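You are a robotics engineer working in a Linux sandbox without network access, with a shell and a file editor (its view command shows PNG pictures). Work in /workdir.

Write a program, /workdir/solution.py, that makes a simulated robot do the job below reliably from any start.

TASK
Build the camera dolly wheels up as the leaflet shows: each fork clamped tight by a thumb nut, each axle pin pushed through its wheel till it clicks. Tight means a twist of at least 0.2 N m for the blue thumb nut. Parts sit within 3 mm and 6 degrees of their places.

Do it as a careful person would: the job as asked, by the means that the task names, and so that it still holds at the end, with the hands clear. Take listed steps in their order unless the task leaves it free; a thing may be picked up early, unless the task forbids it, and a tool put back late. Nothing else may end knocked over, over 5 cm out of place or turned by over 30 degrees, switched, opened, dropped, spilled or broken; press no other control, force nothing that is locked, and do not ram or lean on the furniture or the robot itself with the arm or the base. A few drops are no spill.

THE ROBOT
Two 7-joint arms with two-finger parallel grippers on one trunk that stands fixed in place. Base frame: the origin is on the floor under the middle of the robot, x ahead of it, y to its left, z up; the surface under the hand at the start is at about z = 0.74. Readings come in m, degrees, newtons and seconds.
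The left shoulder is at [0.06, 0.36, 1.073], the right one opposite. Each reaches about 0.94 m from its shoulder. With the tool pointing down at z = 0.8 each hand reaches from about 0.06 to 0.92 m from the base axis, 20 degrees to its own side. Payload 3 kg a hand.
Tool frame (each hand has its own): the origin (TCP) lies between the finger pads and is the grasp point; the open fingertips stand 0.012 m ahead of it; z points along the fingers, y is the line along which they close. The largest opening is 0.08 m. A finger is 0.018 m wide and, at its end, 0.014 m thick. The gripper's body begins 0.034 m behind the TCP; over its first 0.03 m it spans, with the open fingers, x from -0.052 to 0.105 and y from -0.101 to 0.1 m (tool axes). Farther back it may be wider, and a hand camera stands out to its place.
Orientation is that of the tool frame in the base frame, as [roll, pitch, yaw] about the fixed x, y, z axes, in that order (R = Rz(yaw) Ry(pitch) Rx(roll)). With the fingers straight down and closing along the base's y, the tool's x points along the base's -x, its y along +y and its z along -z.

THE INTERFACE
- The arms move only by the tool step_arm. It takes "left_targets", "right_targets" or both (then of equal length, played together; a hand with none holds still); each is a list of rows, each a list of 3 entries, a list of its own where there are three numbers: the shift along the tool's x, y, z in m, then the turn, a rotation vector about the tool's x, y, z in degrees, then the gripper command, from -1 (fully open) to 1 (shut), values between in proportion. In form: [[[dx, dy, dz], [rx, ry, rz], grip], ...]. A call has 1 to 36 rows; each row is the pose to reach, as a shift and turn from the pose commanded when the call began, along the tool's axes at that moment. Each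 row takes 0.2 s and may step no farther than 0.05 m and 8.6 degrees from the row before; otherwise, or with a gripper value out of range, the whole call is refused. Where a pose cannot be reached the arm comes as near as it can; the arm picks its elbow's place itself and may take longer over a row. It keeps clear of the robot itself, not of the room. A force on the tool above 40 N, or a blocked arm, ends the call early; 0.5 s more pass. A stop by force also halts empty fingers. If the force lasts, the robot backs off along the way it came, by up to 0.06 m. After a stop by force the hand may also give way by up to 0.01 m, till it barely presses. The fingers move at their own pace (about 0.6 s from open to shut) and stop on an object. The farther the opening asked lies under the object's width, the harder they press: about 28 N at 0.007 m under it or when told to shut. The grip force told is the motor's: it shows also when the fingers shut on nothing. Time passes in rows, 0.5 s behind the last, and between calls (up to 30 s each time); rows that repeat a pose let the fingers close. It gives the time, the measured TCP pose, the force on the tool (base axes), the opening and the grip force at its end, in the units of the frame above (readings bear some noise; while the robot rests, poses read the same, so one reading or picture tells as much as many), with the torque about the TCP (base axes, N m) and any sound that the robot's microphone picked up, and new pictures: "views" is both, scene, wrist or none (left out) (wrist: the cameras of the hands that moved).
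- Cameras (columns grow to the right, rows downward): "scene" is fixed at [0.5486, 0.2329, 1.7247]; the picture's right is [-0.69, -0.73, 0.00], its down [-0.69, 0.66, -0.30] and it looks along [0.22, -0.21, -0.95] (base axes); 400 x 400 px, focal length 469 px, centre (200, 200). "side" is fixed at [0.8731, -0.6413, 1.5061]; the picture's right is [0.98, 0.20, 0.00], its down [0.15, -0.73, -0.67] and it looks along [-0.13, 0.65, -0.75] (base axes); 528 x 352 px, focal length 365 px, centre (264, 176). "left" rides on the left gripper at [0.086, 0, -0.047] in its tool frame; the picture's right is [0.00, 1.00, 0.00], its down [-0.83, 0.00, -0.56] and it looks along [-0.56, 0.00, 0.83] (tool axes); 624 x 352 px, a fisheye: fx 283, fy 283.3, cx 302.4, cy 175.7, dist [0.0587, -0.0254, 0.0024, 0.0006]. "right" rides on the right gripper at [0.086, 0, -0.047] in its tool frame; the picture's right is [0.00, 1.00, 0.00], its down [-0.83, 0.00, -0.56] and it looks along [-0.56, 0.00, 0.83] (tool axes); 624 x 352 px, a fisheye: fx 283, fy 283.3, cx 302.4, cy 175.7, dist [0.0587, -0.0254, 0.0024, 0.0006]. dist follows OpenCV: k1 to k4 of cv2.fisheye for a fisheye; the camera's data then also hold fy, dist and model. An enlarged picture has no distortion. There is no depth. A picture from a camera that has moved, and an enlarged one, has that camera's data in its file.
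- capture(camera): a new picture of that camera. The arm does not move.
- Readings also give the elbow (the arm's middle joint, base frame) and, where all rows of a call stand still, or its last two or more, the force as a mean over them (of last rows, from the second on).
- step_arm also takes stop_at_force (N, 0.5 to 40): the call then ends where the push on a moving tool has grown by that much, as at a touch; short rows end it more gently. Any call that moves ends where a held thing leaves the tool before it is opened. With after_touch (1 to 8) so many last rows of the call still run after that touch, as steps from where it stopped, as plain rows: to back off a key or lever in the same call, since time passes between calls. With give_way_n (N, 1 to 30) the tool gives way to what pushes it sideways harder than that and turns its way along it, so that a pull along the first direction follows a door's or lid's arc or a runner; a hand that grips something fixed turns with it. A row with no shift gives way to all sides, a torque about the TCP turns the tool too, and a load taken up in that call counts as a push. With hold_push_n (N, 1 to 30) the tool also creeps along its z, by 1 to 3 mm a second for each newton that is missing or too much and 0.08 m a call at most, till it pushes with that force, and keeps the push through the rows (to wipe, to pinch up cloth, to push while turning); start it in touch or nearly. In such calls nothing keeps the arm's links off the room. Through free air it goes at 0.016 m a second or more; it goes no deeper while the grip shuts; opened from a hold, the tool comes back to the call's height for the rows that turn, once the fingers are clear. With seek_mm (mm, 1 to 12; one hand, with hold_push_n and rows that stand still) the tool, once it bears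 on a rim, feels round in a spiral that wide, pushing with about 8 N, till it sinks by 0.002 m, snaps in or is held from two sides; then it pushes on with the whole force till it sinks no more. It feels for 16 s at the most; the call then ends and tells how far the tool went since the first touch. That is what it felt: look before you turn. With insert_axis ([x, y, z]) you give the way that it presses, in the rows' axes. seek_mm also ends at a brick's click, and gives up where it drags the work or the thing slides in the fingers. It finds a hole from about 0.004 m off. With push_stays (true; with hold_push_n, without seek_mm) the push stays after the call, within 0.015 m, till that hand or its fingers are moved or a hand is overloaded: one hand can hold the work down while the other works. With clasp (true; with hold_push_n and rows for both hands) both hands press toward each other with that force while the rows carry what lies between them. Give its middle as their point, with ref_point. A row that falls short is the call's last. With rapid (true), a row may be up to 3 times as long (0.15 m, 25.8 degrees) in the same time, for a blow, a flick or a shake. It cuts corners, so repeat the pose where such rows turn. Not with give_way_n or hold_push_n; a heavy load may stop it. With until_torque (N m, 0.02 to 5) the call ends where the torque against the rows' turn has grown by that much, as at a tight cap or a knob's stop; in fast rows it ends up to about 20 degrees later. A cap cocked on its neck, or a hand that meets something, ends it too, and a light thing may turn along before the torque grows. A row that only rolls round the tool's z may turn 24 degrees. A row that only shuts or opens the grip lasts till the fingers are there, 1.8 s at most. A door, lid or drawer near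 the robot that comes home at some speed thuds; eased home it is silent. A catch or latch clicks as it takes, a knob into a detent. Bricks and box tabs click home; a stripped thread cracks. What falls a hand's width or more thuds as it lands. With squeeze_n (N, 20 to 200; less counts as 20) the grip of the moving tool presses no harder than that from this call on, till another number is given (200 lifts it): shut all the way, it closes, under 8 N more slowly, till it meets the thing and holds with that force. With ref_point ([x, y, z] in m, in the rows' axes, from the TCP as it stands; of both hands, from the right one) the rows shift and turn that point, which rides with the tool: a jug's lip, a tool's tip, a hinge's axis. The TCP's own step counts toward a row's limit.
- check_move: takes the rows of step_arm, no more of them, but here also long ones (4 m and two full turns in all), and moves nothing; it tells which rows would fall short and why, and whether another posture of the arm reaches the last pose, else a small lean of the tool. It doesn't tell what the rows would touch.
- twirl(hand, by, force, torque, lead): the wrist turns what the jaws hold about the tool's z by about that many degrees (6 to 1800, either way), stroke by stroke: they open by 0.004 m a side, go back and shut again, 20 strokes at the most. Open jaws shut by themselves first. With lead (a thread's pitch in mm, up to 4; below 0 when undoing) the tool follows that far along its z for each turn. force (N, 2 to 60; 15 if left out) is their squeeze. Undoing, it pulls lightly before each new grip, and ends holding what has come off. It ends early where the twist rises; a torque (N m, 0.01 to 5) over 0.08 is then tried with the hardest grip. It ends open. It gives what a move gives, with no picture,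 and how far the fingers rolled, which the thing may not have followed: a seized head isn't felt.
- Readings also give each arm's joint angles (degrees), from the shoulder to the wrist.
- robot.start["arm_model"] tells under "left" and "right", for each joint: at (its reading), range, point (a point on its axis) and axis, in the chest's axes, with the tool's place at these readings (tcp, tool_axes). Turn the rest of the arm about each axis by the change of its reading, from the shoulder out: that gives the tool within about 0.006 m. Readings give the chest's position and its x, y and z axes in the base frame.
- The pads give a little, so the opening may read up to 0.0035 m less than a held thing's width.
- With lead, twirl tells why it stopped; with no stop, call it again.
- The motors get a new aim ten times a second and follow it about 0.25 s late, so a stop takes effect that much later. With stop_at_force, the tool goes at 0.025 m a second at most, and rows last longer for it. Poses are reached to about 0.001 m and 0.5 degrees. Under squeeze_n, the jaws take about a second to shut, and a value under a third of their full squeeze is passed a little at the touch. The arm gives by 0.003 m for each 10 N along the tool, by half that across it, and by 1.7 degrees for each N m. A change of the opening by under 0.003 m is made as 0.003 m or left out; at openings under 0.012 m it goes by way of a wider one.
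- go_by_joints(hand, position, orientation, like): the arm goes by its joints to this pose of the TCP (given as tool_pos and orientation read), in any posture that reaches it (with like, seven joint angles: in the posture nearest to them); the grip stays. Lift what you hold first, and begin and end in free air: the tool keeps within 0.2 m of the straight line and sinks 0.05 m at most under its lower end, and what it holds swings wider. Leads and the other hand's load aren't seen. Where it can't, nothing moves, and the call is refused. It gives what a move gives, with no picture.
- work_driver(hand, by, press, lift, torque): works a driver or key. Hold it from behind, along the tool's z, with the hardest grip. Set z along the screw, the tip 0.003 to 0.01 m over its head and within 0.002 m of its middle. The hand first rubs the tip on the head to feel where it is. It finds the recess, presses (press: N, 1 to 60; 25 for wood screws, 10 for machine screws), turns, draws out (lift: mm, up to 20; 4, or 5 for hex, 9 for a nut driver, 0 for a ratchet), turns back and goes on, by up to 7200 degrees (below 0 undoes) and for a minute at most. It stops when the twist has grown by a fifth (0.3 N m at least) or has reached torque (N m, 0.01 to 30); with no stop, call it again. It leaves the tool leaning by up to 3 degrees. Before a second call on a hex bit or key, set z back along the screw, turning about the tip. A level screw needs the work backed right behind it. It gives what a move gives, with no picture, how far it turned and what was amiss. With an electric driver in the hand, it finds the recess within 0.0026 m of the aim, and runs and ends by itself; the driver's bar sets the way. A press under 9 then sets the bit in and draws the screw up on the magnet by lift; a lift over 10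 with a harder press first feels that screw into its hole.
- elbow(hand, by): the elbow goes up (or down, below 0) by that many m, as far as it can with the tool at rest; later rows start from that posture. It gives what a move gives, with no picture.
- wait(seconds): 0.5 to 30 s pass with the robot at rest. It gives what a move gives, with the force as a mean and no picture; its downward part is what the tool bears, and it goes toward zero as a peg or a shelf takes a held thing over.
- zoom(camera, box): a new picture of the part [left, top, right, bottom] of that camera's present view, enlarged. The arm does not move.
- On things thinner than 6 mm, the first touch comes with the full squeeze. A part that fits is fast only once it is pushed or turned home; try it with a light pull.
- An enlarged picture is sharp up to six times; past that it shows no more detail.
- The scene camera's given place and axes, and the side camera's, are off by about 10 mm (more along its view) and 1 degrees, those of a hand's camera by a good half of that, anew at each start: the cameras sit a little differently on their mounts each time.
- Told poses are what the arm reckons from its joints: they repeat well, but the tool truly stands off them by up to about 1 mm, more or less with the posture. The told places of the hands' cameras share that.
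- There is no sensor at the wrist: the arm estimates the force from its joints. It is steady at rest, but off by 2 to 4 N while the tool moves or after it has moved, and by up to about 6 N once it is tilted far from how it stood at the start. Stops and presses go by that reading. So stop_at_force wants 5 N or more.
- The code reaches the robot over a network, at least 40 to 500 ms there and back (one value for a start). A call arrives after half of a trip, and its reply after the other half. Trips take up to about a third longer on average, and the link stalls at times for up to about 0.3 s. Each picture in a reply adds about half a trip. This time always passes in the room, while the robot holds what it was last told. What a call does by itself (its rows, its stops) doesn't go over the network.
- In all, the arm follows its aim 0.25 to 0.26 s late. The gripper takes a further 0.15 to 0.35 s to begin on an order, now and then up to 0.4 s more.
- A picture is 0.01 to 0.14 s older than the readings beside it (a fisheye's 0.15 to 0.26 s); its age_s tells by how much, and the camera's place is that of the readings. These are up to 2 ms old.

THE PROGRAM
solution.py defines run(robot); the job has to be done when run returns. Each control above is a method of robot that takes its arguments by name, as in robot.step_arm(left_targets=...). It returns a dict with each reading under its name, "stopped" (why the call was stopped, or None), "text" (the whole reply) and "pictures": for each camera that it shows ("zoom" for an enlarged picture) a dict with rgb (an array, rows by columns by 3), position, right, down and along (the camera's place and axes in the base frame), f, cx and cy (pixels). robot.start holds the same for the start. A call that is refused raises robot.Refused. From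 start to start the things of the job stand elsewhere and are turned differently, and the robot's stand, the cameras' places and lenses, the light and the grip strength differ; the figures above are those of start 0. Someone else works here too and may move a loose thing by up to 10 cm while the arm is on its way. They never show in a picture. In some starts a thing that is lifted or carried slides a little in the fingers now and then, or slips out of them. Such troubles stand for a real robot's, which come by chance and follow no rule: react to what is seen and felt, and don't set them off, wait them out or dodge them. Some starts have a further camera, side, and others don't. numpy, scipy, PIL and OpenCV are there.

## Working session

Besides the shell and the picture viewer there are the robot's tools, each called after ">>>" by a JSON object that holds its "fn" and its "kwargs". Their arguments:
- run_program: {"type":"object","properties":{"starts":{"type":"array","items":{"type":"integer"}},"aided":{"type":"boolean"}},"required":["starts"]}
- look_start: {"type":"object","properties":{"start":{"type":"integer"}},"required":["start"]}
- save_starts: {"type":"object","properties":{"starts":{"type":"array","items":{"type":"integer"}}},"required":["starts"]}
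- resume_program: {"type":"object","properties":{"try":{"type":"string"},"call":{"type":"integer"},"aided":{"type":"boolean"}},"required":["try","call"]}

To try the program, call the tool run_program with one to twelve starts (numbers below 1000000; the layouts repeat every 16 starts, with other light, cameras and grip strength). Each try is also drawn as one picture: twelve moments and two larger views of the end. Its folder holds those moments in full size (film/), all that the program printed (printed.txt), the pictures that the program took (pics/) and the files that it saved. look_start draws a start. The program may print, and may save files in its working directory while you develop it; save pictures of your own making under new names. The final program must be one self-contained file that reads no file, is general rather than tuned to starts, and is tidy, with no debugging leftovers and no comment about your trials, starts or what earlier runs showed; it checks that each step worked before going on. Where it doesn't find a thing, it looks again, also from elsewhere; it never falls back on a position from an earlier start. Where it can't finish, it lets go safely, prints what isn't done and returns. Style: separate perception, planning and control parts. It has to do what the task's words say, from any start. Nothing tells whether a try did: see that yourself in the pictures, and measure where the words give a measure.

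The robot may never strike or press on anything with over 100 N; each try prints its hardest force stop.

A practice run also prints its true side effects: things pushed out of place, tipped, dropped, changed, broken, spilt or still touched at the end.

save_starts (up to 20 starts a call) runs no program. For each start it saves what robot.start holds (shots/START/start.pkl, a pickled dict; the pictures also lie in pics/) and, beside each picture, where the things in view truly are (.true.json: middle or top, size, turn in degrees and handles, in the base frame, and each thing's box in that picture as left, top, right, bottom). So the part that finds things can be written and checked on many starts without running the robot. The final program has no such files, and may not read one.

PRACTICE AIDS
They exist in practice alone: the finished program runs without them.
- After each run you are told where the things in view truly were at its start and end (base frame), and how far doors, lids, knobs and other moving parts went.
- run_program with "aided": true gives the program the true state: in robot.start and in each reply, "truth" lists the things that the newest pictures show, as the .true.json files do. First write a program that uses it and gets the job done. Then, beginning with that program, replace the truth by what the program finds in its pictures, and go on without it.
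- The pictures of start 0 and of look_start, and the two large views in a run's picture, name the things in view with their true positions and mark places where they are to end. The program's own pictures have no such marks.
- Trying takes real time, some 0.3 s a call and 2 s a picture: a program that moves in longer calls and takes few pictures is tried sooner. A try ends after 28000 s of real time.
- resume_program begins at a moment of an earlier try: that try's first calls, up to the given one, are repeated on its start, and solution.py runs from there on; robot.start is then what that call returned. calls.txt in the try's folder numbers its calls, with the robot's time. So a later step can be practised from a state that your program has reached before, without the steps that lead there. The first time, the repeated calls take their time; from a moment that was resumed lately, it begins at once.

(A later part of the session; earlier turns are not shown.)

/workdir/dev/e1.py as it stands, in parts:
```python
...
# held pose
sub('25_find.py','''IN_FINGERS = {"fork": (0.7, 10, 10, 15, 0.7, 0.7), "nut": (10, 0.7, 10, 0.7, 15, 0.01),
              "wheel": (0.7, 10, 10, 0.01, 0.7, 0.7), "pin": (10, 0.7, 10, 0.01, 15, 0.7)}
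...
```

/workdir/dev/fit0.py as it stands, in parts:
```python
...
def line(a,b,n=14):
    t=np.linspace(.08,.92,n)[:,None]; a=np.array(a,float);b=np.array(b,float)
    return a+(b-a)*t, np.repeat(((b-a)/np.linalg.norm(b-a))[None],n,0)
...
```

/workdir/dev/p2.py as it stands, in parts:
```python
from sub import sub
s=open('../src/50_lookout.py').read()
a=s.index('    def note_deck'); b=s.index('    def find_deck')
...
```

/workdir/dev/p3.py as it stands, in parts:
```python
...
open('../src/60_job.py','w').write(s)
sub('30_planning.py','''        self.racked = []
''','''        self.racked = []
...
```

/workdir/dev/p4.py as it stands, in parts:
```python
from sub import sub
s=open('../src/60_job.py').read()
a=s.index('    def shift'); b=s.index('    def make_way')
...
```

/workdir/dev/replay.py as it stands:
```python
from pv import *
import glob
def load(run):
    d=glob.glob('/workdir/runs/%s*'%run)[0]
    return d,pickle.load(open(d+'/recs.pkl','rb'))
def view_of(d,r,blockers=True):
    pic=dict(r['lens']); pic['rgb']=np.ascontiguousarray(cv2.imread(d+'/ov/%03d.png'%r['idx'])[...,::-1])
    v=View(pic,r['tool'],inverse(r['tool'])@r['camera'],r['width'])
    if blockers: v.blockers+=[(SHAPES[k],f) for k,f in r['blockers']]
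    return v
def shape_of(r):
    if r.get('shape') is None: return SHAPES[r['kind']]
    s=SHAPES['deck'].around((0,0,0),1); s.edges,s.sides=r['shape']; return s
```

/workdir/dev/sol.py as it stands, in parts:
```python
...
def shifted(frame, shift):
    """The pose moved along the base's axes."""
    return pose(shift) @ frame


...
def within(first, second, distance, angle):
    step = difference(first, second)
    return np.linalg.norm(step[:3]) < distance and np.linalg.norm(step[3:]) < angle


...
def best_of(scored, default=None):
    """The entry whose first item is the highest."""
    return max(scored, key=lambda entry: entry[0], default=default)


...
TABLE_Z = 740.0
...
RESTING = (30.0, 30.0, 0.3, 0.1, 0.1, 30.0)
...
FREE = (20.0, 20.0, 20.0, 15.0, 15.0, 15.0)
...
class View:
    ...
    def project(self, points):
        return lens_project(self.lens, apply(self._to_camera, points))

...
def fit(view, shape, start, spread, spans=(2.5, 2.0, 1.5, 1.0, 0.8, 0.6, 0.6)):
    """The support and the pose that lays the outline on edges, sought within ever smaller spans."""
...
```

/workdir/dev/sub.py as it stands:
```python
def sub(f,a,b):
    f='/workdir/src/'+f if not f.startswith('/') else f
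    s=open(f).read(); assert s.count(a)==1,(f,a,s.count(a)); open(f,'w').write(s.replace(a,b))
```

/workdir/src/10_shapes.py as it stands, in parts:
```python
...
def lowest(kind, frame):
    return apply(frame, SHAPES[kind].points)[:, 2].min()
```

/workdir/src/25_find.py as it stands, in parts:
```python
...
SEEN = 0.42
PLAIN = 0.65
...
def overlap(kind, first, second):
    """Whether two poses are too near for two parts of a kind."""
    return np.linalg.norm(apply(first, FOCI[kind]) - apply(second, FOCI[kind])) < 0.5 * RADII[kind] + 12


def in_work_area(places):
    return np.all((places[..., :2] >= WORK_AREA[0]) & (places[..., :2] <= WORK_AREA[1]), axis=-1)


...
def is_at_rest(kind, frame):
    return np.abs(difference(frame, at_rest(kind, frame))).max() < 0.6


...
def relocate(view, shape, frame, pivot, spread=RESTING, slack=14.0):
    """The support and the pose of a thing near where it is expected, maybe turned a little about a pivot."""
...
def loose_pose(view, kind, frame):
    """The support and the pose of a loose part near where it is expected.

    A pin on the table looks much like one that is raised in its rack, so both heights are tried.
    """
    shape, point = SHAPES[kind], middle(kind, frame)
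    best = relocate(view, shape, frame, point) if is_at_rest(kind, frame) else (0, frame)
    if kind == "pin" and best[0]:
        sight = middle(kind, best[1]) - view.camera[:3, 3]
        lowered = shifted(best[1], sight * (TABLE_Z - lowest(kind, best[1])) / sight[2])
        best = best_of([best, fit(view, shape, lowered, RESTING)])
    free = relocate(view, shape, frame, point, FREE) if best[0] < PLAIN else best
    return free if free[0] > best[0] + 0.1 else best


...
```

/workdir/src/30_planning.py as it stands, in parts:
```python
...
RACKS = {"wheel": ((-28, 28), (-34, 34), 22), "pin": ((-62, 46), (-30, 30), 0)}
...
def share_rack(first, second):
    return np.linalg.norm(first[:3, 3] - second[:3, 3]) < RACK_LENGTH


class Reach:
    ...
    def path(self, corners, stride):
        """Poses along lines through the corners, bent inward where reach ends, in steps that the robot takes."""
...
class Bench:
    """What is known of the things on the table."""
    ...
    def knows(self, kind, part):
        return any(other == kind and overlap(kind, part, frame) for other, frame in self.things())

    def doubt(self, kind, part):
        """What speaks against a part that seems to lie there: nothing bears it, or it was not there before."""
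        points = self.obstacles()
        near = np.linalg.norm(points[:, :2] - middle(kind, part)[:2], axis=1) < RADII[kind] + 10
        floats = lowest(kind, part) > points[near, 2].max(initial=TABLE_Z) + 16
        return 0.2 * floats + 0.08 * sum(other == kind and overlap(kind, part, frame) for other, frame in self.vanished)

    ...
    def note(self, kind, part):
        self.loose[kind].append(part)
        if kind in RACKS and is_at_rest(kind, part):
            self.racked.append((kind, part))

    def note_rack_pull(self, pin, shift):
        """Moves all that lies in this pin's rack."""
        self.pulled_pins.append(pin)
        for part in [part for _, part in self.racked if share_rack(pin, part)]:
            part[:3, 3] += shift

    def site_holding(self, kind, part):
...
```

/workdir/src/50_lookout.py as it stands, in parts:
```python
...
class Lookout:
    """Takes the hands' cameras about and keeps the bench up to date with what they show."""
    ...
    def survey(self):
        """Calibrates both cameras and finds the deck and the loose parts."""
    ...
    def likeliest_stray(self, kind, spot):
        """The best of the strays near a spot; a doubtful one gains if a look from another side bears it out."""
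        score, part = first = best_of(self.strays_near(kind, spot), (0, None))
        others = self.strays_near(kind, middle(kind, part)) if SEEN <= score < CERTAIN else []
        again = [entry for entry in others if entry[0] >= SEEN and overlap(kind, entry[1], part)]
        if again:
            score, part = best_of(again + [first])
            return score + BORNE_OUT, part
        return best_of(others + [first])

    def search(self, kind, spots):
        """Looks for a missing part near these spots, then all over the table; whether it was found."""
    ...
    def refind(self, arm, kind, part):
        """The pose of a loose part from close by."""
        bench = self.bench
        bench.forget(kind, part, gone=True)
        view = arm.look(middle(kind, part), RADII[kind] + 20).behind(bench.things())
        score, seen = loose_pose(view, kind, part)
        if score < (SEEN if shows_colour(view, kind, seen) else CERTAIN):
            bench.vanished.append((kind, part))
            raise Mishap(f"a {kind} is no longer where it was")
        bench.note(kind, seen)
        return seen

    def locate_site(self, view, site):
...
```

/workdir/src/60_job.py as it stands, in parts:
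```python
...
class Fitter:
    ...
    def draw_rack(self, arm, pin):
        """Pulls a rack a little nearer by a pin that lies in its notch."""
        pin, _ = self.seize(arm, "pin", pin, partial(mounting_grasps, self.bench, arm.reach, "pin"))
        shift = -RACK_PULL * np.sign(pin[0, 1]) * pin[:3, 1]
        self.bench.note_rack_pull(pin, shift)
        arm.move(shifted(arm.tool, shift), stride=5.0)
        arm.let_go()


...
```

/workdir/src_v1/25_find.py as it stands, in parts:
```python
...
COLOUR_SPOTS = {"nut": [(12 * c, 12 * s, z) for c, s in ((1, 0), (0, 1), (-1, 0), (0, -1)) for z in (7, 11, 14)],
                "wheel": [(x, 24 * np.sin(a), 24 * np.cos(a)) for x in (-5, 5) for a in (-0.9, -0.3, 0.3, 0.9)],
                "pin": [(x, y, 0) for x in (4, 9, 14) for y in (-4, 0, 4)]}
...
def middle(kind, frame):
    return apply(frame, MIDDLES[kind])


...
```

```bash
cd /workdir/dev; python3 - <<'E'
from sub import sub
sub('25_find.py','''    best = relocate(view, shape, frame, point) if is_at_rest(kind, frame) else (0, frame)
    if kind == "pin" and best[0]:
        sight = middle(kind, best[1]) - view.camera[:3, 3]
        lowered = shifted(best[1], sight * (TABLE_Z - lowest(kind, best[1])) / sight[2])
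        best = best_of([best, fit(view, shape, lowered, RESTING)])
    free = relocate(view, shape, frame, point, FREE) if best[0] < PLAIN else best
    return free if free[0] > best[0] + 0.1 else best
''','''    score, seen = relocate(view, shape, frame, point) if is_at_rest(kind, frame) else (0, frame)
    others = [relocate(view, shape, frame, point, FREE)] if score < PLAIN else []
    if kind == "pin" and score:
        sight = middle(kind, seen) - view.camera[:3, 3]
        others.append(fit(view, shape, shifted(seen, sight * (TABLE_Z - lowest(kind, seen)) / sight[2]), RESTING))
    return best_of((other for other in others if other[0] > score + 0.1), (score, seen))
''')
sub('30_planning.py','''    def note_rack_pull(self, pin, shift):
        """Moves all that lies in this pin's rack."""
        self.pulled_pins.append(pin)
        for part in [part for _, part in self.racked if share_rack(pin, part)]:
            part[:3, 3] += shift
''','''    def move_rack(self, pin, shift, kinds=RACKS):
        """Moves the parts of these kinds that lie in this pin's rack."""
        for part in [part for kind, part in self.racked if kind in kinds and share_rack(pin, part)]:
            part[:3, 3] += shift
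''')
sub('60_job.py','''        self.bench.note_rack_pull(pin, shift)
''','''        self.bench.pulled_pins.append(pin)
        self.bench.move_rack(pin, shift)
''')
sub('50_lookout.py','''        bench.note(kind, seen)
        return seen
''','''        if kind == "pin" and is_at_rest(kind, part) and is_at_rest(kind, seen):
            bench.move_rack(part, seen[:3, 3] - part[:3, 3], kinds=[kind])
        bench.note(kind, seen)
        return seen
''')
sub('50_lookout.py','''        """The pose of a loose part from close by."""''','''        """The pose of a loose part from close by; a pin's neighbour in the rack is taken to be off by as much."""''')
E
cd ..; ./build.sh; cd dev; cat > t_doubt.py <<'E'
from replay import *
import sys,re,os
for d in sorted(glob.glob('/workdir/runs/0[34][079]_start*')):
    if not os.path.exists(d+'/recs.pkl') or not os.path.exists(d+'/states'): continue
    recs=pickle.load(open(d+'/recs.pkl','rb')); st=None
    for l in open(d+'/log.txt'):
        m=re.search(r'#(\d+) ==== advance',l)
        if m: st=int(m[1])
        m=re.search(r'detect_stray p(\d+) (\w+)',l)
        if m:
            D=pickle.load(open(d+'/states/%d.pkl'%st,'rb')); b=Bench(); b.deck,b.loose,b.racked,b.vanished=(D[k] for k in('deck','loose','racked','vanished'))
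            for s,(p,g) in zip(b.sites,D['sites']): s.parts,s.begun=p,g
            r=[r for r in recs if r['idx']==int(m[1]) and r['name']=='detect_stray']
            if not r: continue
            k=m[2]; c=sorted([(s,f) for s,f in r[0]['result'] if s>=SEEN and not b.knows(k,f)],key=lambda e:-e[0])
            if c: print(d[-11:],m[1],k,' '.join('%.2f-%.2f(%d,%d,%+d)'%(s,b.doubt(k,f),*middle(k,f)[:2],lowest(k,f)-740) for s,f in c[:4]))
        if '-> search' in l: print('   ',l.split('->')[1].strip())
E
python3 t_doubt.py | cut -c1-150
```

```text
037_start49 22 pin 0.75-0.00(842,-322,+9)
037_start49 23 pin 0.77-0.00(842,-322,+7) 0.75-0.00(842,-322,+7) 0.52-0.00(819,-349,+13)
    search True
037_start51 15 pin 0.60-0.00(804,229,+7) 0.56-0.00(800,215,+0) 0.54-0.00(806,237,+3)
037_start51 16 pin 0.70-0.00(807,230,+7) 0.67-0.00(807,230,+6)
    search True
037_start51 38 nut 0.59-0.00(669,-332,-2) 0.57-0.00(667,-333,+0)
037_start51 39 nut 0.73-0.00(671,-333,+0) 0.51-0.00(670,-335,+0)
    search True
037_start51 42 nut 0.85-0.00(605,-286,+0) 0.82-0.00(606,-287,+1)
    search True
037_start51 50 nut 0.78-0.00(687,-441,+0) 0.76-0.00(686,-442,+1)
    search True
037_start52 20 pin 0.70-0.00(811,-333,+0) 0.70-0.00(763,-321,+7) 0.67-0.00(765,-326,+4) 0.66-0.00(804,-322,+7)
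037_start52 21 pin 0.66-0.00(765,-321,+4) 0.65-0.00(764,-320,+7) 0.57-0.00(805,-321,+7) 0.54-0.00(813,-327,-3)
    search True
037_start52 29 pin 0.74-0.00(806,-324,+7) 0.68-0.00(807,-324,+7) 0.62-0.00(805,-337,+25)
037_start52 30 pin 0.78-0.00(806,-323,+7) 0.75-0.00(805,-324,+10) 0.54-0.00(799,-347,+15)
    search True
037_start52 68 wheel 0.67-0.00(870,-351,+5)
037_start52 69 wheel 0.66-0.00(870,-351,+4)
    search True
037_start53 25 fork 0.64-0.00(615,141,+0)
037_start53 26 fork 0.59-0.00(615,141,+0) 0.52-0.00(616,140,+0)
    search True
037_start53 69 pin 0.63-0.00(672,153,-2) 0.52-0.00(667,151,+7) 0.47-0.00(659,169,+3)
037_start53 70 pin 0.63-0.00(671,154,-1) 0.59-0.00(674,157,+7)
    search True
037_start53 80 pin 0.63-0.00(599,60,+21) 0.54-0.00(602,57,+7) 0.45-0.00(604,55,-4)
037_start53 81 pin 0.58-0.00(650,128,+16) 0.52-0.00(604,71,+1)
    search True
037_start53 93 pin 0.74-0.00(638,240,+4) 0.73-0.00(589,49,+17) 0.66-0.00(639,241,+7) 0.42-0.00(575,35,+7)
037_start53 94 pin 0.79-0.00(635,238,+4) 0.64-0.00(630,240,+7) 0.42-0.00(650,261,-8)
    search True
037_start53 109 pin 0.79-0.00(640,239,+3) 0.74-0.00(639,241,+7)
    search True
037_start53 121 pin 0.57-0.00(612,-32,+17) 0.49-0.00(615,-37,+7)
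037_start53 122 pin 0.48-0.00(612,-13,+22) 0.48-0.00(634,-13,-11)
    search True
037_start54 20 nut 0.66-0.00(669,-341,+0)
037_start54 21 nut 0.61-0.00(671,-344,+1) 0.59-0.00(672,-344,+0)
    search True
037_start54 40 nut 0.44-0.00(668,-308,+0) 0.42-0.00(666,-315,+7)
037_start54 41 nut 0.59-0.00(668,-309,+0) 0.59-0.00(668,-309,+0)
    search True
037_start56 25 fork 0.72-0.00(660,-231,+0) 0.60-0.00(663,-245,+19) 0.44-0.00(703,-310,-1)
037_start56 26 fork 0.73-0.00(660,-231,+0) 0.61-0.00(659,-231,+0)
    search True
037_start59 35 nut 0.74-0.00(741,-340,+3)
037_start59 36 nut 0.74-0.00(739,-339,+1)
    search True
037_start59 44 nut 0.75-0.00(729,124,+0) 0.74-0.00(728,124,+1)
037_start59 45 nut 0.76-0.00(729,125,+0) 0.73-0.00(729,125,+1)
    search True
037_start59 51 nut 0.89-0.00(703,-394,+0) 0.85-0.00(703,-394,+0) 0.45-0.00(688,-399,+13)
    search True
037_start60 20 pin 0.67-0.00(816,-320,+7) 0.64-0.00(820,-326,+3)
037_start60 21 pin 0.70-0.00(818,-321,+7) 0.64-0.00(817,-321,+7)
    search True
037_start60 40 nut 0.63-0.00(658,-19,+11) 0.43-0.00(661,-23,+0)
037_start60 41 nut 0.66-0.00(657,-23,+10) 0.53-0.00(661,-21,+0)
    search True
037_start60 57 nut 0.69-0.00(650,180,-3) 0.62-0.00(651,181,+0)
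037_start60 58 nut 0.75-0.00(648,180,+0) 0.60-0.00(645,182,+0)
    search True
037_start60 61 nut 0.75-0.00(620,193,+0) 0.74-0.00(619,193,+1)
037_start60 62 nut 0.77-0.00(619,194,+1) 0.75-0.00(619,193,+0)
    search True
037_start61 40 nut 0.71-0.00(785,-417,+0) 0.70-0.00(785,-417,+0)
037_start61 41 nut 0.81-0.00(784,-418,+0) 0.79-0.00(782,-419,+1)
    search True
037_start62 20 fork 0.66-0.00(673,-158,+0)
037_start62 21 fork 0.64-0.00(674,-158,-1)
    search True
037_start62 23 fork 0.77-0.00(609,0,+0)
    search True
037_start62 31 fork 0.63-0.00(624,-139,+0) 0.61-0.00(623,-138,+0)
037_start62 32 fork 0.71-0.00(623,-138,+0) 0.51-0.00(623,-140,+0)
    search True
037_start62 36 fork 0.72-0.00(595,-202,+0) 0.69-0.00(595,-202,+1)
037_start62 37 fork 0.71-0.00(595,-202,+0) 0.52-0.00(601,-204,+1) 0.51-0.00(586,-238,-2)
    search True
037_start62 48 nut 0.79-0.00(599,270,+0) 0.79-0.00(598,271,+0)
    search True
037_start62 93 pin 0.72-0.00(727,-423,+3) 0.69-0.00(725,-423,+7)
037_start62 94 pin 0.60-0.00(729,-418,-11) 0.52-0.00(725,-428,+7) 0.51-0.00(718,-430,+4)
    search True
039_start53 1 pin 0.57-0.00(599,59,+16) 0.50-0.00(602,57,+7)
039_start53 2 pin 0.51-0.00(602,85,+0) 0.50-0.00(650,127,+15) 0.44-0.00(610,70,+7)
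    search True
039_start53 10 pin 0.49-0.00(652,165,+15) 0.48-0.00(674,152,-7)
039_start53 11 pin 0.49-0.20(657,169,+27) 0.46-0.00(676,152,+3) 0.45-0.00(671,151,+7)
039_start53 12 pin 0.61-0.00(670,149,+0)
039_start53 13 pin 0.59-0.00(670,148,+0) 0.52-0.00(666,145,+7) 0.43-0.20(660,152,+19)
    search True
040_start64 49 wheel 0.54-0.08(831,-293,+5) 0.42-0.08(831,-292,+5)
040_start64 50 wheel 0.83-0.08(829,-293,+8) 0.76-0.08(832,-292,+6) 0.49-0.00(809,-304,+23)
    search True
040_start65 16 nut 0.59-0.20(949,-83,+29)
040_start65 17 nut 0.58-0.20(930,-148,+36) 0.46-0.20(957,-146,+25)
    search True
040_start65 21 pin 0.62-0.00(842,-321,+7) 0.59-0.00(844,-325,+4)
040_start65 22 pin 0.76-0.00(841,-321,+7) 0.73-0.00(799,-323,+7) 0.72-0.00(842,-322,+9) 0.69-0.00(799,-323,+7)
    search True
040_start65 28 pin 0.76-0.00(801,-324,+7) 0.73-0.00(813,-334,+2) 0.59-0.20(767,-293,+20) 0.47-0.00(789,-324,+9)
    search True
040_start65 45 nut 0.85-0.00(654,222,+0) 0.83-0.00(653,221,+0)
    search True
040_start66 51 wheel 0.69-0.00(863,266,+5) 0.66-0.00(864,266,+4) 0.48-0.00(842,276,+18)
040_start66 52 wheel 0.68-0.00(863,266,+5) 0.64-0.00(864,265,+4) 0.48-0.00(841,274,+20)
    search True
040_start66 59 wheel 0.72-0.00(919,-335,+5) 0.49-0.00(918,-333,+5)
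040_start66 60 wheel 0.71-0.00(919,-335,+5) 0.50-0.00(918,-334,+5)
    search True
040_start66 66 wheel 0.70-0.00(921,-283,+5) 0.67-0.00(921,-283,+5) 0.47-0.00(896,-293,+20)
040_start66 67 wheel 0.64-0.00(920,-282,+5) 0.63-0.00(924,-284,+2)
    search True
040_start66 88 pin 0.69-0.00(791,420,+0) 0.63-0.00(789,424,+7) 0.43-0.00(776,428,+9)
040_start66 89 pin 0.74-0.00(788,417,+7) 0.71-0.00(790,418,+3) 0.66-0.00(775,410,+4)
    search True
040_start67 73 pin 0.74-0.00(700,269,+0) 0.68-0.00(703,272,+7) 0.44-0.20(728,301,+23) 0.42-0.00(718,289,+6)
040_start67 74 pin 0.62-0.00(697,271,+3) 0.61-0.00(691,272,+7)
    search True
040_start68 20 pin 0.70-0.00(803,-326,+7) 0.66-0.00(806,-331,+4) 0.61-0.00(790,-306,+20)
040_start68 21 pin 0.63-0.00(806,-324,+7) 0.60-0.00(807,-325,+6) 0.48-0.00(794,-317,+22)
    search True
040_start68 77 pin 0.87-0.00(670,-422,+0) 0.68-0.00(664,-425,+7) 0.52-0.00(637,-432,+12)
    search True
040_start69 15 pin 0.67-0.00(814,235,+7) 0.59-0.00(813,231,+5) 0.53-0.00(805,208,+19)
040_start69 16 pin 0.70-0.00(814,233,+7) 0.69-0.00(812,232,+11)
    search True
040_start69 33 nut 0.89-0.00(718,-397,+0) 0.87-0.00(718,-397,+0)
    search True
040_start69 74 pin 0.53-0.00(671,299,-3) 0.49-0.00(669,303,+7) 0.44-0.20(666,318,+31)
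040_start69 75 pin 0.56-0.00(665,296,+7) 0.55-0.00(665,297,+6)
    search True
040_start69 79 pin 0.51-0.00(637,319,+1) 0.50-0.00(635,321,+7)
040_start69 80 pin 0.65-0.00(634,318,+6) 0.62-0.00(635,317,+7)
    search True
040_start70 76 pin 0.72-0.00(762,392,+2) 0.61-0.00(762,392,+7)
040_start70 77 pin 0.86-0.00(761,391,+0) 0.67-0.00(755,395,+7) 0.56-0.00(724,397,+10)
    search True
040_start72 27 pin 0.52-0.00(751,-254,+16)
040_start72 28 pin 0.42-0.00(756,-275,+13)
040_start72 31 pin 0.55-0.00(755,299,+7) 0.51-0.00(756,300,+4)
040_start72 32 pin 0.57-0.00(755,298,+7) 0.54-0.00(756,298,+6) 0.46-0.00(772,325,+3)
    search True
040_start72 38 fork 0.66-0.08(648,-88,+0) 0.60-0.08(648,-88,+0)
040_start72 39 fork 0.58-0.08(648,-88,+1) 0.52-0.08(649,-87,+0)
    search True
040_start72 59 nut 0.73-0.00(610,-268,+0) 0.71-0.00(608,-267,+2)
040_start72 60 nut 0.64-0.00(609,-270,+0) 0.61-0.00(609,-270,+1)
    search True
040_start72 101 pin 0.67-0.00(759,-418,-1) 0.58-0.00(758,-422,+7) 0.44-0.00(723,-323,+12)
040_start72 102 pin 0.55-0.20(730,-397,+29)
    search True
040_start72 104 pin 0.72-0.00(611,-302,+4) 0.69-0.00(612,-303,+7)
040_start72 105 pin 0.63-0.00(605,-301,+3) 0.60-0.00(602,-302,+7) 0.59-0.00(757,-415,+3) 0.47-0.00(750,-414,+7)
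    search True
040_start72 115 pin 0.74-0.00(757,-414,+4) 0.68-0.00(755,-413,+7) 0.52-0.28(717,-389,+21)
040_start72 116 pin 0.60-0.00(760,-420,+0) 0.54-0.00(762,-422,+7)
    search True
040_start73 27 fork 0.42-0.00(686,54,-8)
040_start73 29 fork 0.44-0.00(689,-10,+2)
040_start73 35 fork 0.46-0.00(931,114,-5)
040_start73 36 fork 0.51-0.00(903,141,+14)
    search True
040_start73 47 fork 0.55-0.00(902,56,+3) 0.50-0.08(888,150,+15)
040_start73 48 fork 0.52-0.00(907,46,+9)
    search True
040_start74 15 nut 0.78-0.00(715,219,+5) 0.78-0.00(716,228,+0)
    search True
```

```bash
cd /workdir; ls shots/0 shots/0/pics; python3 - <<'E'
import json,glob
for s in range(16):
    seen={}
    for f in glob.glob('shots/%d/pics/*.true.json'%s):
        d=json.load(open(f)); t=d if isinstance(d,list) else d.get('things',d)
        for x in t: seen[x['name']]=x
    if s==0: print(list(seen)); print([v for k,v in seen.items() if 'leaf' in k or 'stand' in k])
    g=lambda x:[round(1000*v) for v in (x.get('middle') or x.get('top'))]
    print(s,[(k[:7],g(v)) for k,v in seen.items() if 'leaf' in k or 'wheel' in k or 'deck' in k])
E
```

```text
shots/0:
pics
start.pkl

shots/0/pics:
000_left.json
000_left.png
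000_left.true.json
000_right.json
000_right.png
000_right.true.json
000_scene.json
000_scene.png
000_scene.true.json
000_side.json
000_side.png
000_side.true.json
['dolly deck', 'wheel fork', 'dolly wheel', 'blue thumb nut', 'axle pin']
[]Traceback (most recent call last):
  File "<stdin>", line 9, in <module>
  File "<stdin>", line 8, in <lambda>
TypeError: 'NoneType' object is not iterable
```

```bash
cd /workdir/dev; cat > t_x.py <<'E'
from replay import *
ims=[]
for s in (63,64,65,66,67,68,69,70,71,72,73,74):
    d,recs=load('040_start%d'%s); r=[r for r in recs if r['idx']==2][-1]; v=view_of(d,r,False); im=v.rgb[...,::-1].copy()
    for a,b in (((880,-190),(880,190)),((880,190),(1000,190)),((880,-190),(1000,-190)),((920,-190),(920,190))):
        p=v.project(np.array([(*a,740.),(*b,740.)])).astype(int); cv2.line(im,tuple(p[0].tolist()),tuple(p[1].tolist()),(255,0,255),2)
    ims.append(cv2.resize(im[300:],None,fx=.75,fy=.75))
cv2.imwrite('../m1.png',np.vstack([np.hstack(ims[k:k+3]) for k in range(0,12,3)]))
E
python3 t_x.py
```

```text
(no output)
```

View /workdir/m1.png

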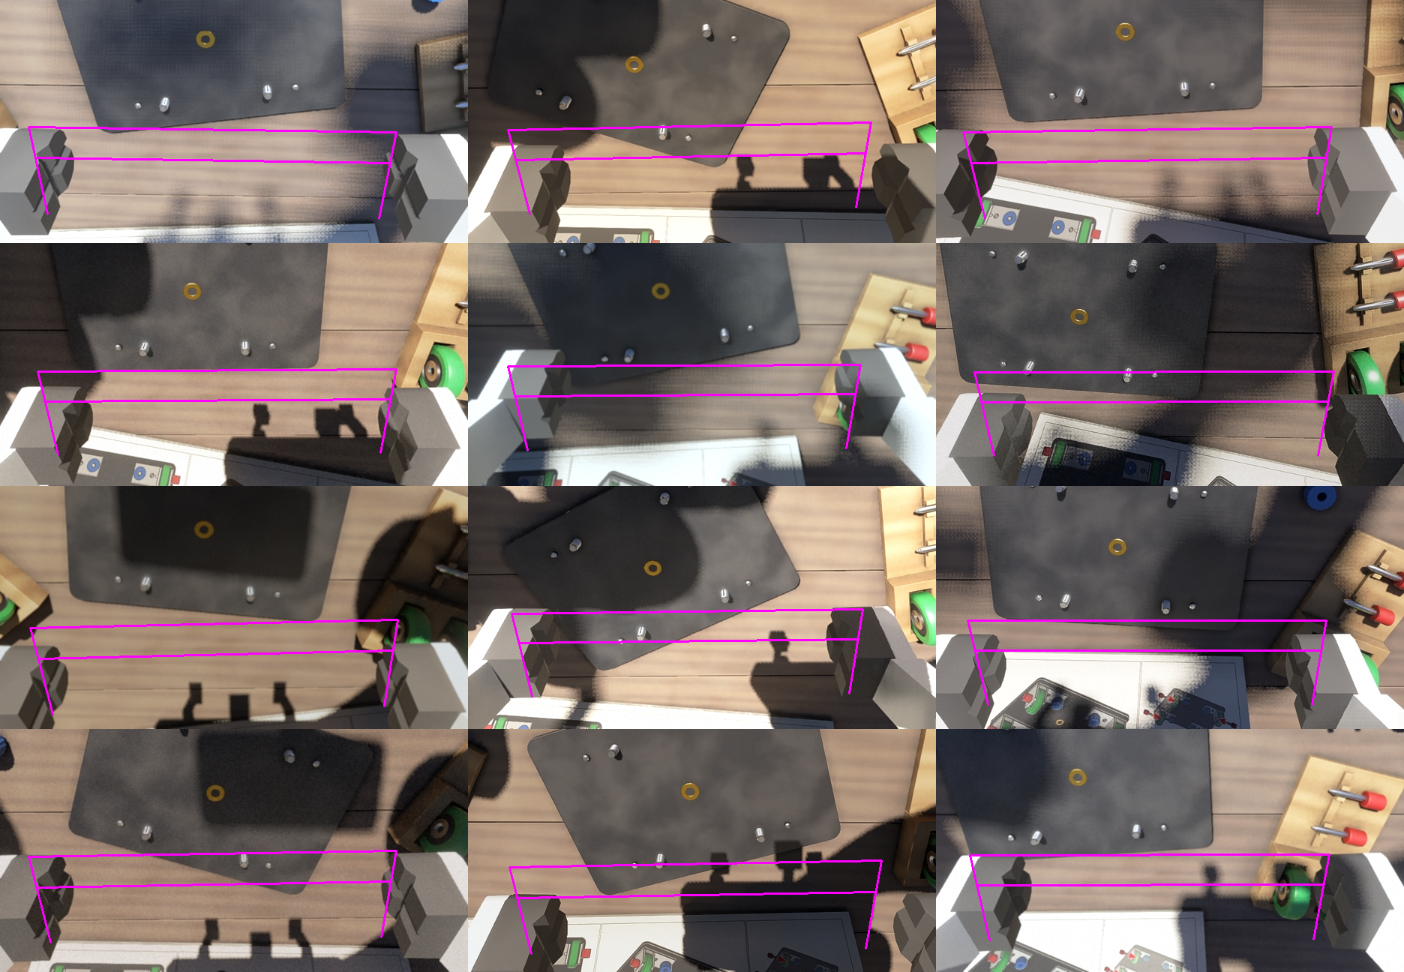

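```bash
cd /workdir/dev; python3 - <<'E'
from sub import sub
sub('25_find.py','''def in_work_area(places):''','''def agree(kind, first, second):
    """Whether two sightings bear each other out; with no colour to vouch for them, the poses must match."""
    return overlap(kind, first, second) if kind in COLOUR_SPOTS else within(first, second, 10.0, 15.0)


def in_work_area(places):''')
sub('50_lookout.py','entry[0] >= SEEN and overlap(kind, entry[1], part)]','entry[0] >= SEEN and agree(kind, entry[1], part)]')
E
cd ..; ./build.sh; awk 'length>120' src/*.py; cat dev/dry.py | head -60; cat dev/wrapper.py; diff dev/wrapper.py solution.py && echo same
```

```text
"""Kinematic dry run of the planner on the 16 layouts."""
from t4 import *
class A:
    def __init__(s,side): s.side=side; s.reach=Reach(1 if side=='left' else -1); s.load=None; s.tool=tool_pose((650,0,850),0)
def bench_of(k):
    T=layout(k); b=Bench(); get=lambda n:[t for t in T if n in t['name']]
    C=lambda t:1000*np.array(t['centre'])
    d=get('deck')[0]; b.deck=pose((*C(d)[:2],740),d['yaw']+180)
    for t in get('fork'): b.note('fork',pose((*C(t)[:2],740),t['yaw'])@pose((-28,0,0)))
    for t in get('nut'): b.note('nut',pose((*C(t)[:2],740)))
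    W=get('dolly wheel')
    for t in W: b.note('wheel',pose((*C(t)[:2],771),t['yaw']-90))
    for sign in(1,-1):
        y=[t['yaw']-90 for t in W if C(t)[1]*sign>0][0]; y=y if np.sin(np.radians(y))*sign>0 else y+180
        P=[C(t) for t in get('pin') if C(t)[1]*sign>0]
        if len(P)==1: P.append(P[0]+42*np.array([np.cos(np.radians(y+90)),np.sin(np.radians(y+90)),0]))
        for p in P: b.note('pin',pose((*p[:2],755.5),y)@pose((9,0,0)))
    return b
def dry(k,verbose=False):
    b=bench_of(k); arms=[A('left'),A('right')]; act=arms[1]; out=[]; t0=time.time(); worst=99
    for _ in range(24):
        kind=next(filter(b.due,STEPS),None)
        if not kind: break
        m=next_move(b,arms,kind,act)
        if m:
            c,act,part,site=m
            g=cheapest(grasps_for(b,act.reach,kind,site,mounting_grasps(b,act.reach,kind,part)))
            room=clearance(g.tool,g.width,b.obstacles(part))
            own=own_arm(b.deck,site,arms) is act
            out.append('%s%s%s%s(r%d%s)'%(kind[0],act.side[0].upper(),site.name[0],'' if own else '!X',room,',l%d'%lean_of(g.tool) if lean_of(g.tool)>1 else ''))
            b.forget(kind,part); site.parts.append(kind)
        elif all(site_excess(b.deck,s,own_arm(b.deck,s,arms))>-3 for s in b.due(kind)):
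            p=next_pull(b,arms,kind)
            if not p: out.append('NOPULL'); break
            decks=dragged(b.deck,p.site,p.shift)
            dep=max([intrusion(decks,apply(f,SHAPES[o].points),0) for o in('fork','nut') for f in b.loose[o]])
            b.deck=decks[-1]
            out.append('\n    PULL %s %s %s c%d -> %s/%d hit %d rack %d ex %s %s\n   '%(p.arm.side,p.site.name,p.shift[:2],p.cost,b.deck[:2,3].round(),yaw_of(b.deck),dep,intrusion(decks,b.rack_points(),0),[int(site_excess(b.deck,s,own_arm(b.deck,s,arms))) for s in b.sites],'WAY' if p.in_the_way else ''))
        else: out.append('SHIFT'); break
    print(k,'%.0fs'%(time.time()-t0),' '.join(out))
if __name__=='__main__':
    for k in (list(map(int,sys.argv[1:])) or range(16)): dry(k)
import sys; sys.path.insert(0,'/workdir/dev')
import harness
def run(robot): harness.go(robot)
same
```

```bash
cd /workdir/dev; cat > t_smoke.py <<'E'
from replay import *
def bench_at(d,n):
    D=pickle.load(open(d+'/states/%d.pkl'%n,'rb')); b=Bench(); b.deck,b.loose,b.racked,b.vanished=(D[k] for k in('deck','loose','racked','vanished'))
    for s,(p,g) in zip(b.sites,D['sites']): s.parts,s.begun=p,g
    return b
def search(run,n,kind,idxs):
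    d,recs=load(run); b=bench_at(d,n); L=Lookout([None],b); q=list(idxs)
    def look_down(point,*a):
        if not q: return None
        i=q.pop(0); print('   view',i); return view_of(d,[r for r in recs if r['idx']==i][0],False)
    L.look_down=look_down; f=L.likeliest_stray
    def g(k,spot):
        r=f(k,spot)
        if r[1] is not None: print('   ->%.2f'%r[0],middle(k,r[1]))
        return r
    L.likeliest_stray=g
    print(run,kind,L.search(kind,[np.array([880.,100,740])]),[middle(kind,p) for p in b.loose[kind]])
search('040_start65',31,'nut',[15,16,17])
search('040_start72',703,'pin',[101,102])
search('040_start66',734,'pin',[88,89])
search('040_start73',137,'fork',[47,48])
# refind
for run,n,idx in(('040_start66',738,90),('040_start72',634,88)):
    d,recs=load(run); b=bench_at(d,n); L=Lookout([None],b); r=[r for r in recs if r['idx']==idx][0]
    class A: look=staticmethod(lambda *a:view_of(d,r,False))
    part=min(b.loose['pin'],key=lambda p:np.linalg.norm(p[:3,3]-r['args'][0][:3,3]))
    print([p[:3,3].copy() for p in b.loose['pin']]); L.refind(A,'pin',part); print([p[:3,3] for p in b.loose['pin']])
# survey
d,recs=load('040_start73'); b=bench_at(d,45); b.loose={k:[] for k in STEPS}; b.racked=[]
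class Ar:
    def park(s): pass
L=Lookout([Ar(),Ar()],b); V=[[1,2,8,9],[15,16]]
L.calibrated_overview=lambda arm:[view_of(d,[r for r in recs if r['idx']==i][-1],False) for i in V.pop(0)]
L.survey(); print({k:[middle(k,p)[:2] for p in v] for k,v in b.loose.items()})
E
time python3 t_smoke.py
```

```text
   view 15
   view 16
   view 17
   ->0.43 [961.78 -84.57 775.58]
040_start65 nut False [array([594.97, 209.75, 750.  ]), array([662.33, 280.69, 750.  ]), array([ 701.45, -387.24,  750.  ])]
   view 101
   view 102
   ->0.86 [ 756.98 -416.74  755.46]
040_start72 pin True [array([ 728.86, -280.19,  755.5 ]), array([ 756.98, -416.74,  755.46])]
   view 88
   view 89
   ->0.89 [788.4  417.54 755.49]
040_start66 pin True [array([788.4 , 417.54, 755.49])]
   view 47
   view 48
   ->0.54 [897.35  54.4  786.22]
040_start73 fork True [array([897.35,  54.4 , 786.22])]
[array([780.54, 413.13, 755.49])]
[array([783.56, 415.58, 747.87])]
[array([795.92, 284.2 , 755.5 ]), array([ 766.71, -289.03,  755.5 ]), array([ 725.46, -288.13,  755.5 ]), array([760.32, 306.69, 755.49])]
[array([795.92, 284.2 , 755.5 ]), array([ 769.88, -290.08,  755.5 ]), array([760.32, 306.69, 755.49]), array([ 728.63, -289.18,  755.5 ])]
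{'fork': [array([624.75,  45.59]), array([593.62, 166.85]), array([ 588.25, -100.44]), array([597.84,  -3.89]), array([ 667.59, -229.86])], 'nut': [array([676.74, 294.92]), array([587.8 , 262.43]), array([ 591.25, -267.13]), array([ 664.94, -353.56])], 'wheel': [array([851.21, 276.87]), array([846.55, 226.77]), array([ 859.67, -274.26]), array([ 833.27, -316.39])], 'pin': [array([ 751.24, -241.02]), array([ 787.16, -262.67]), array([779.29, 255.18]), array([741.38, 257.28])]}
real	2m27.204s
user	2m25.607s
sys	0m0.803s
```

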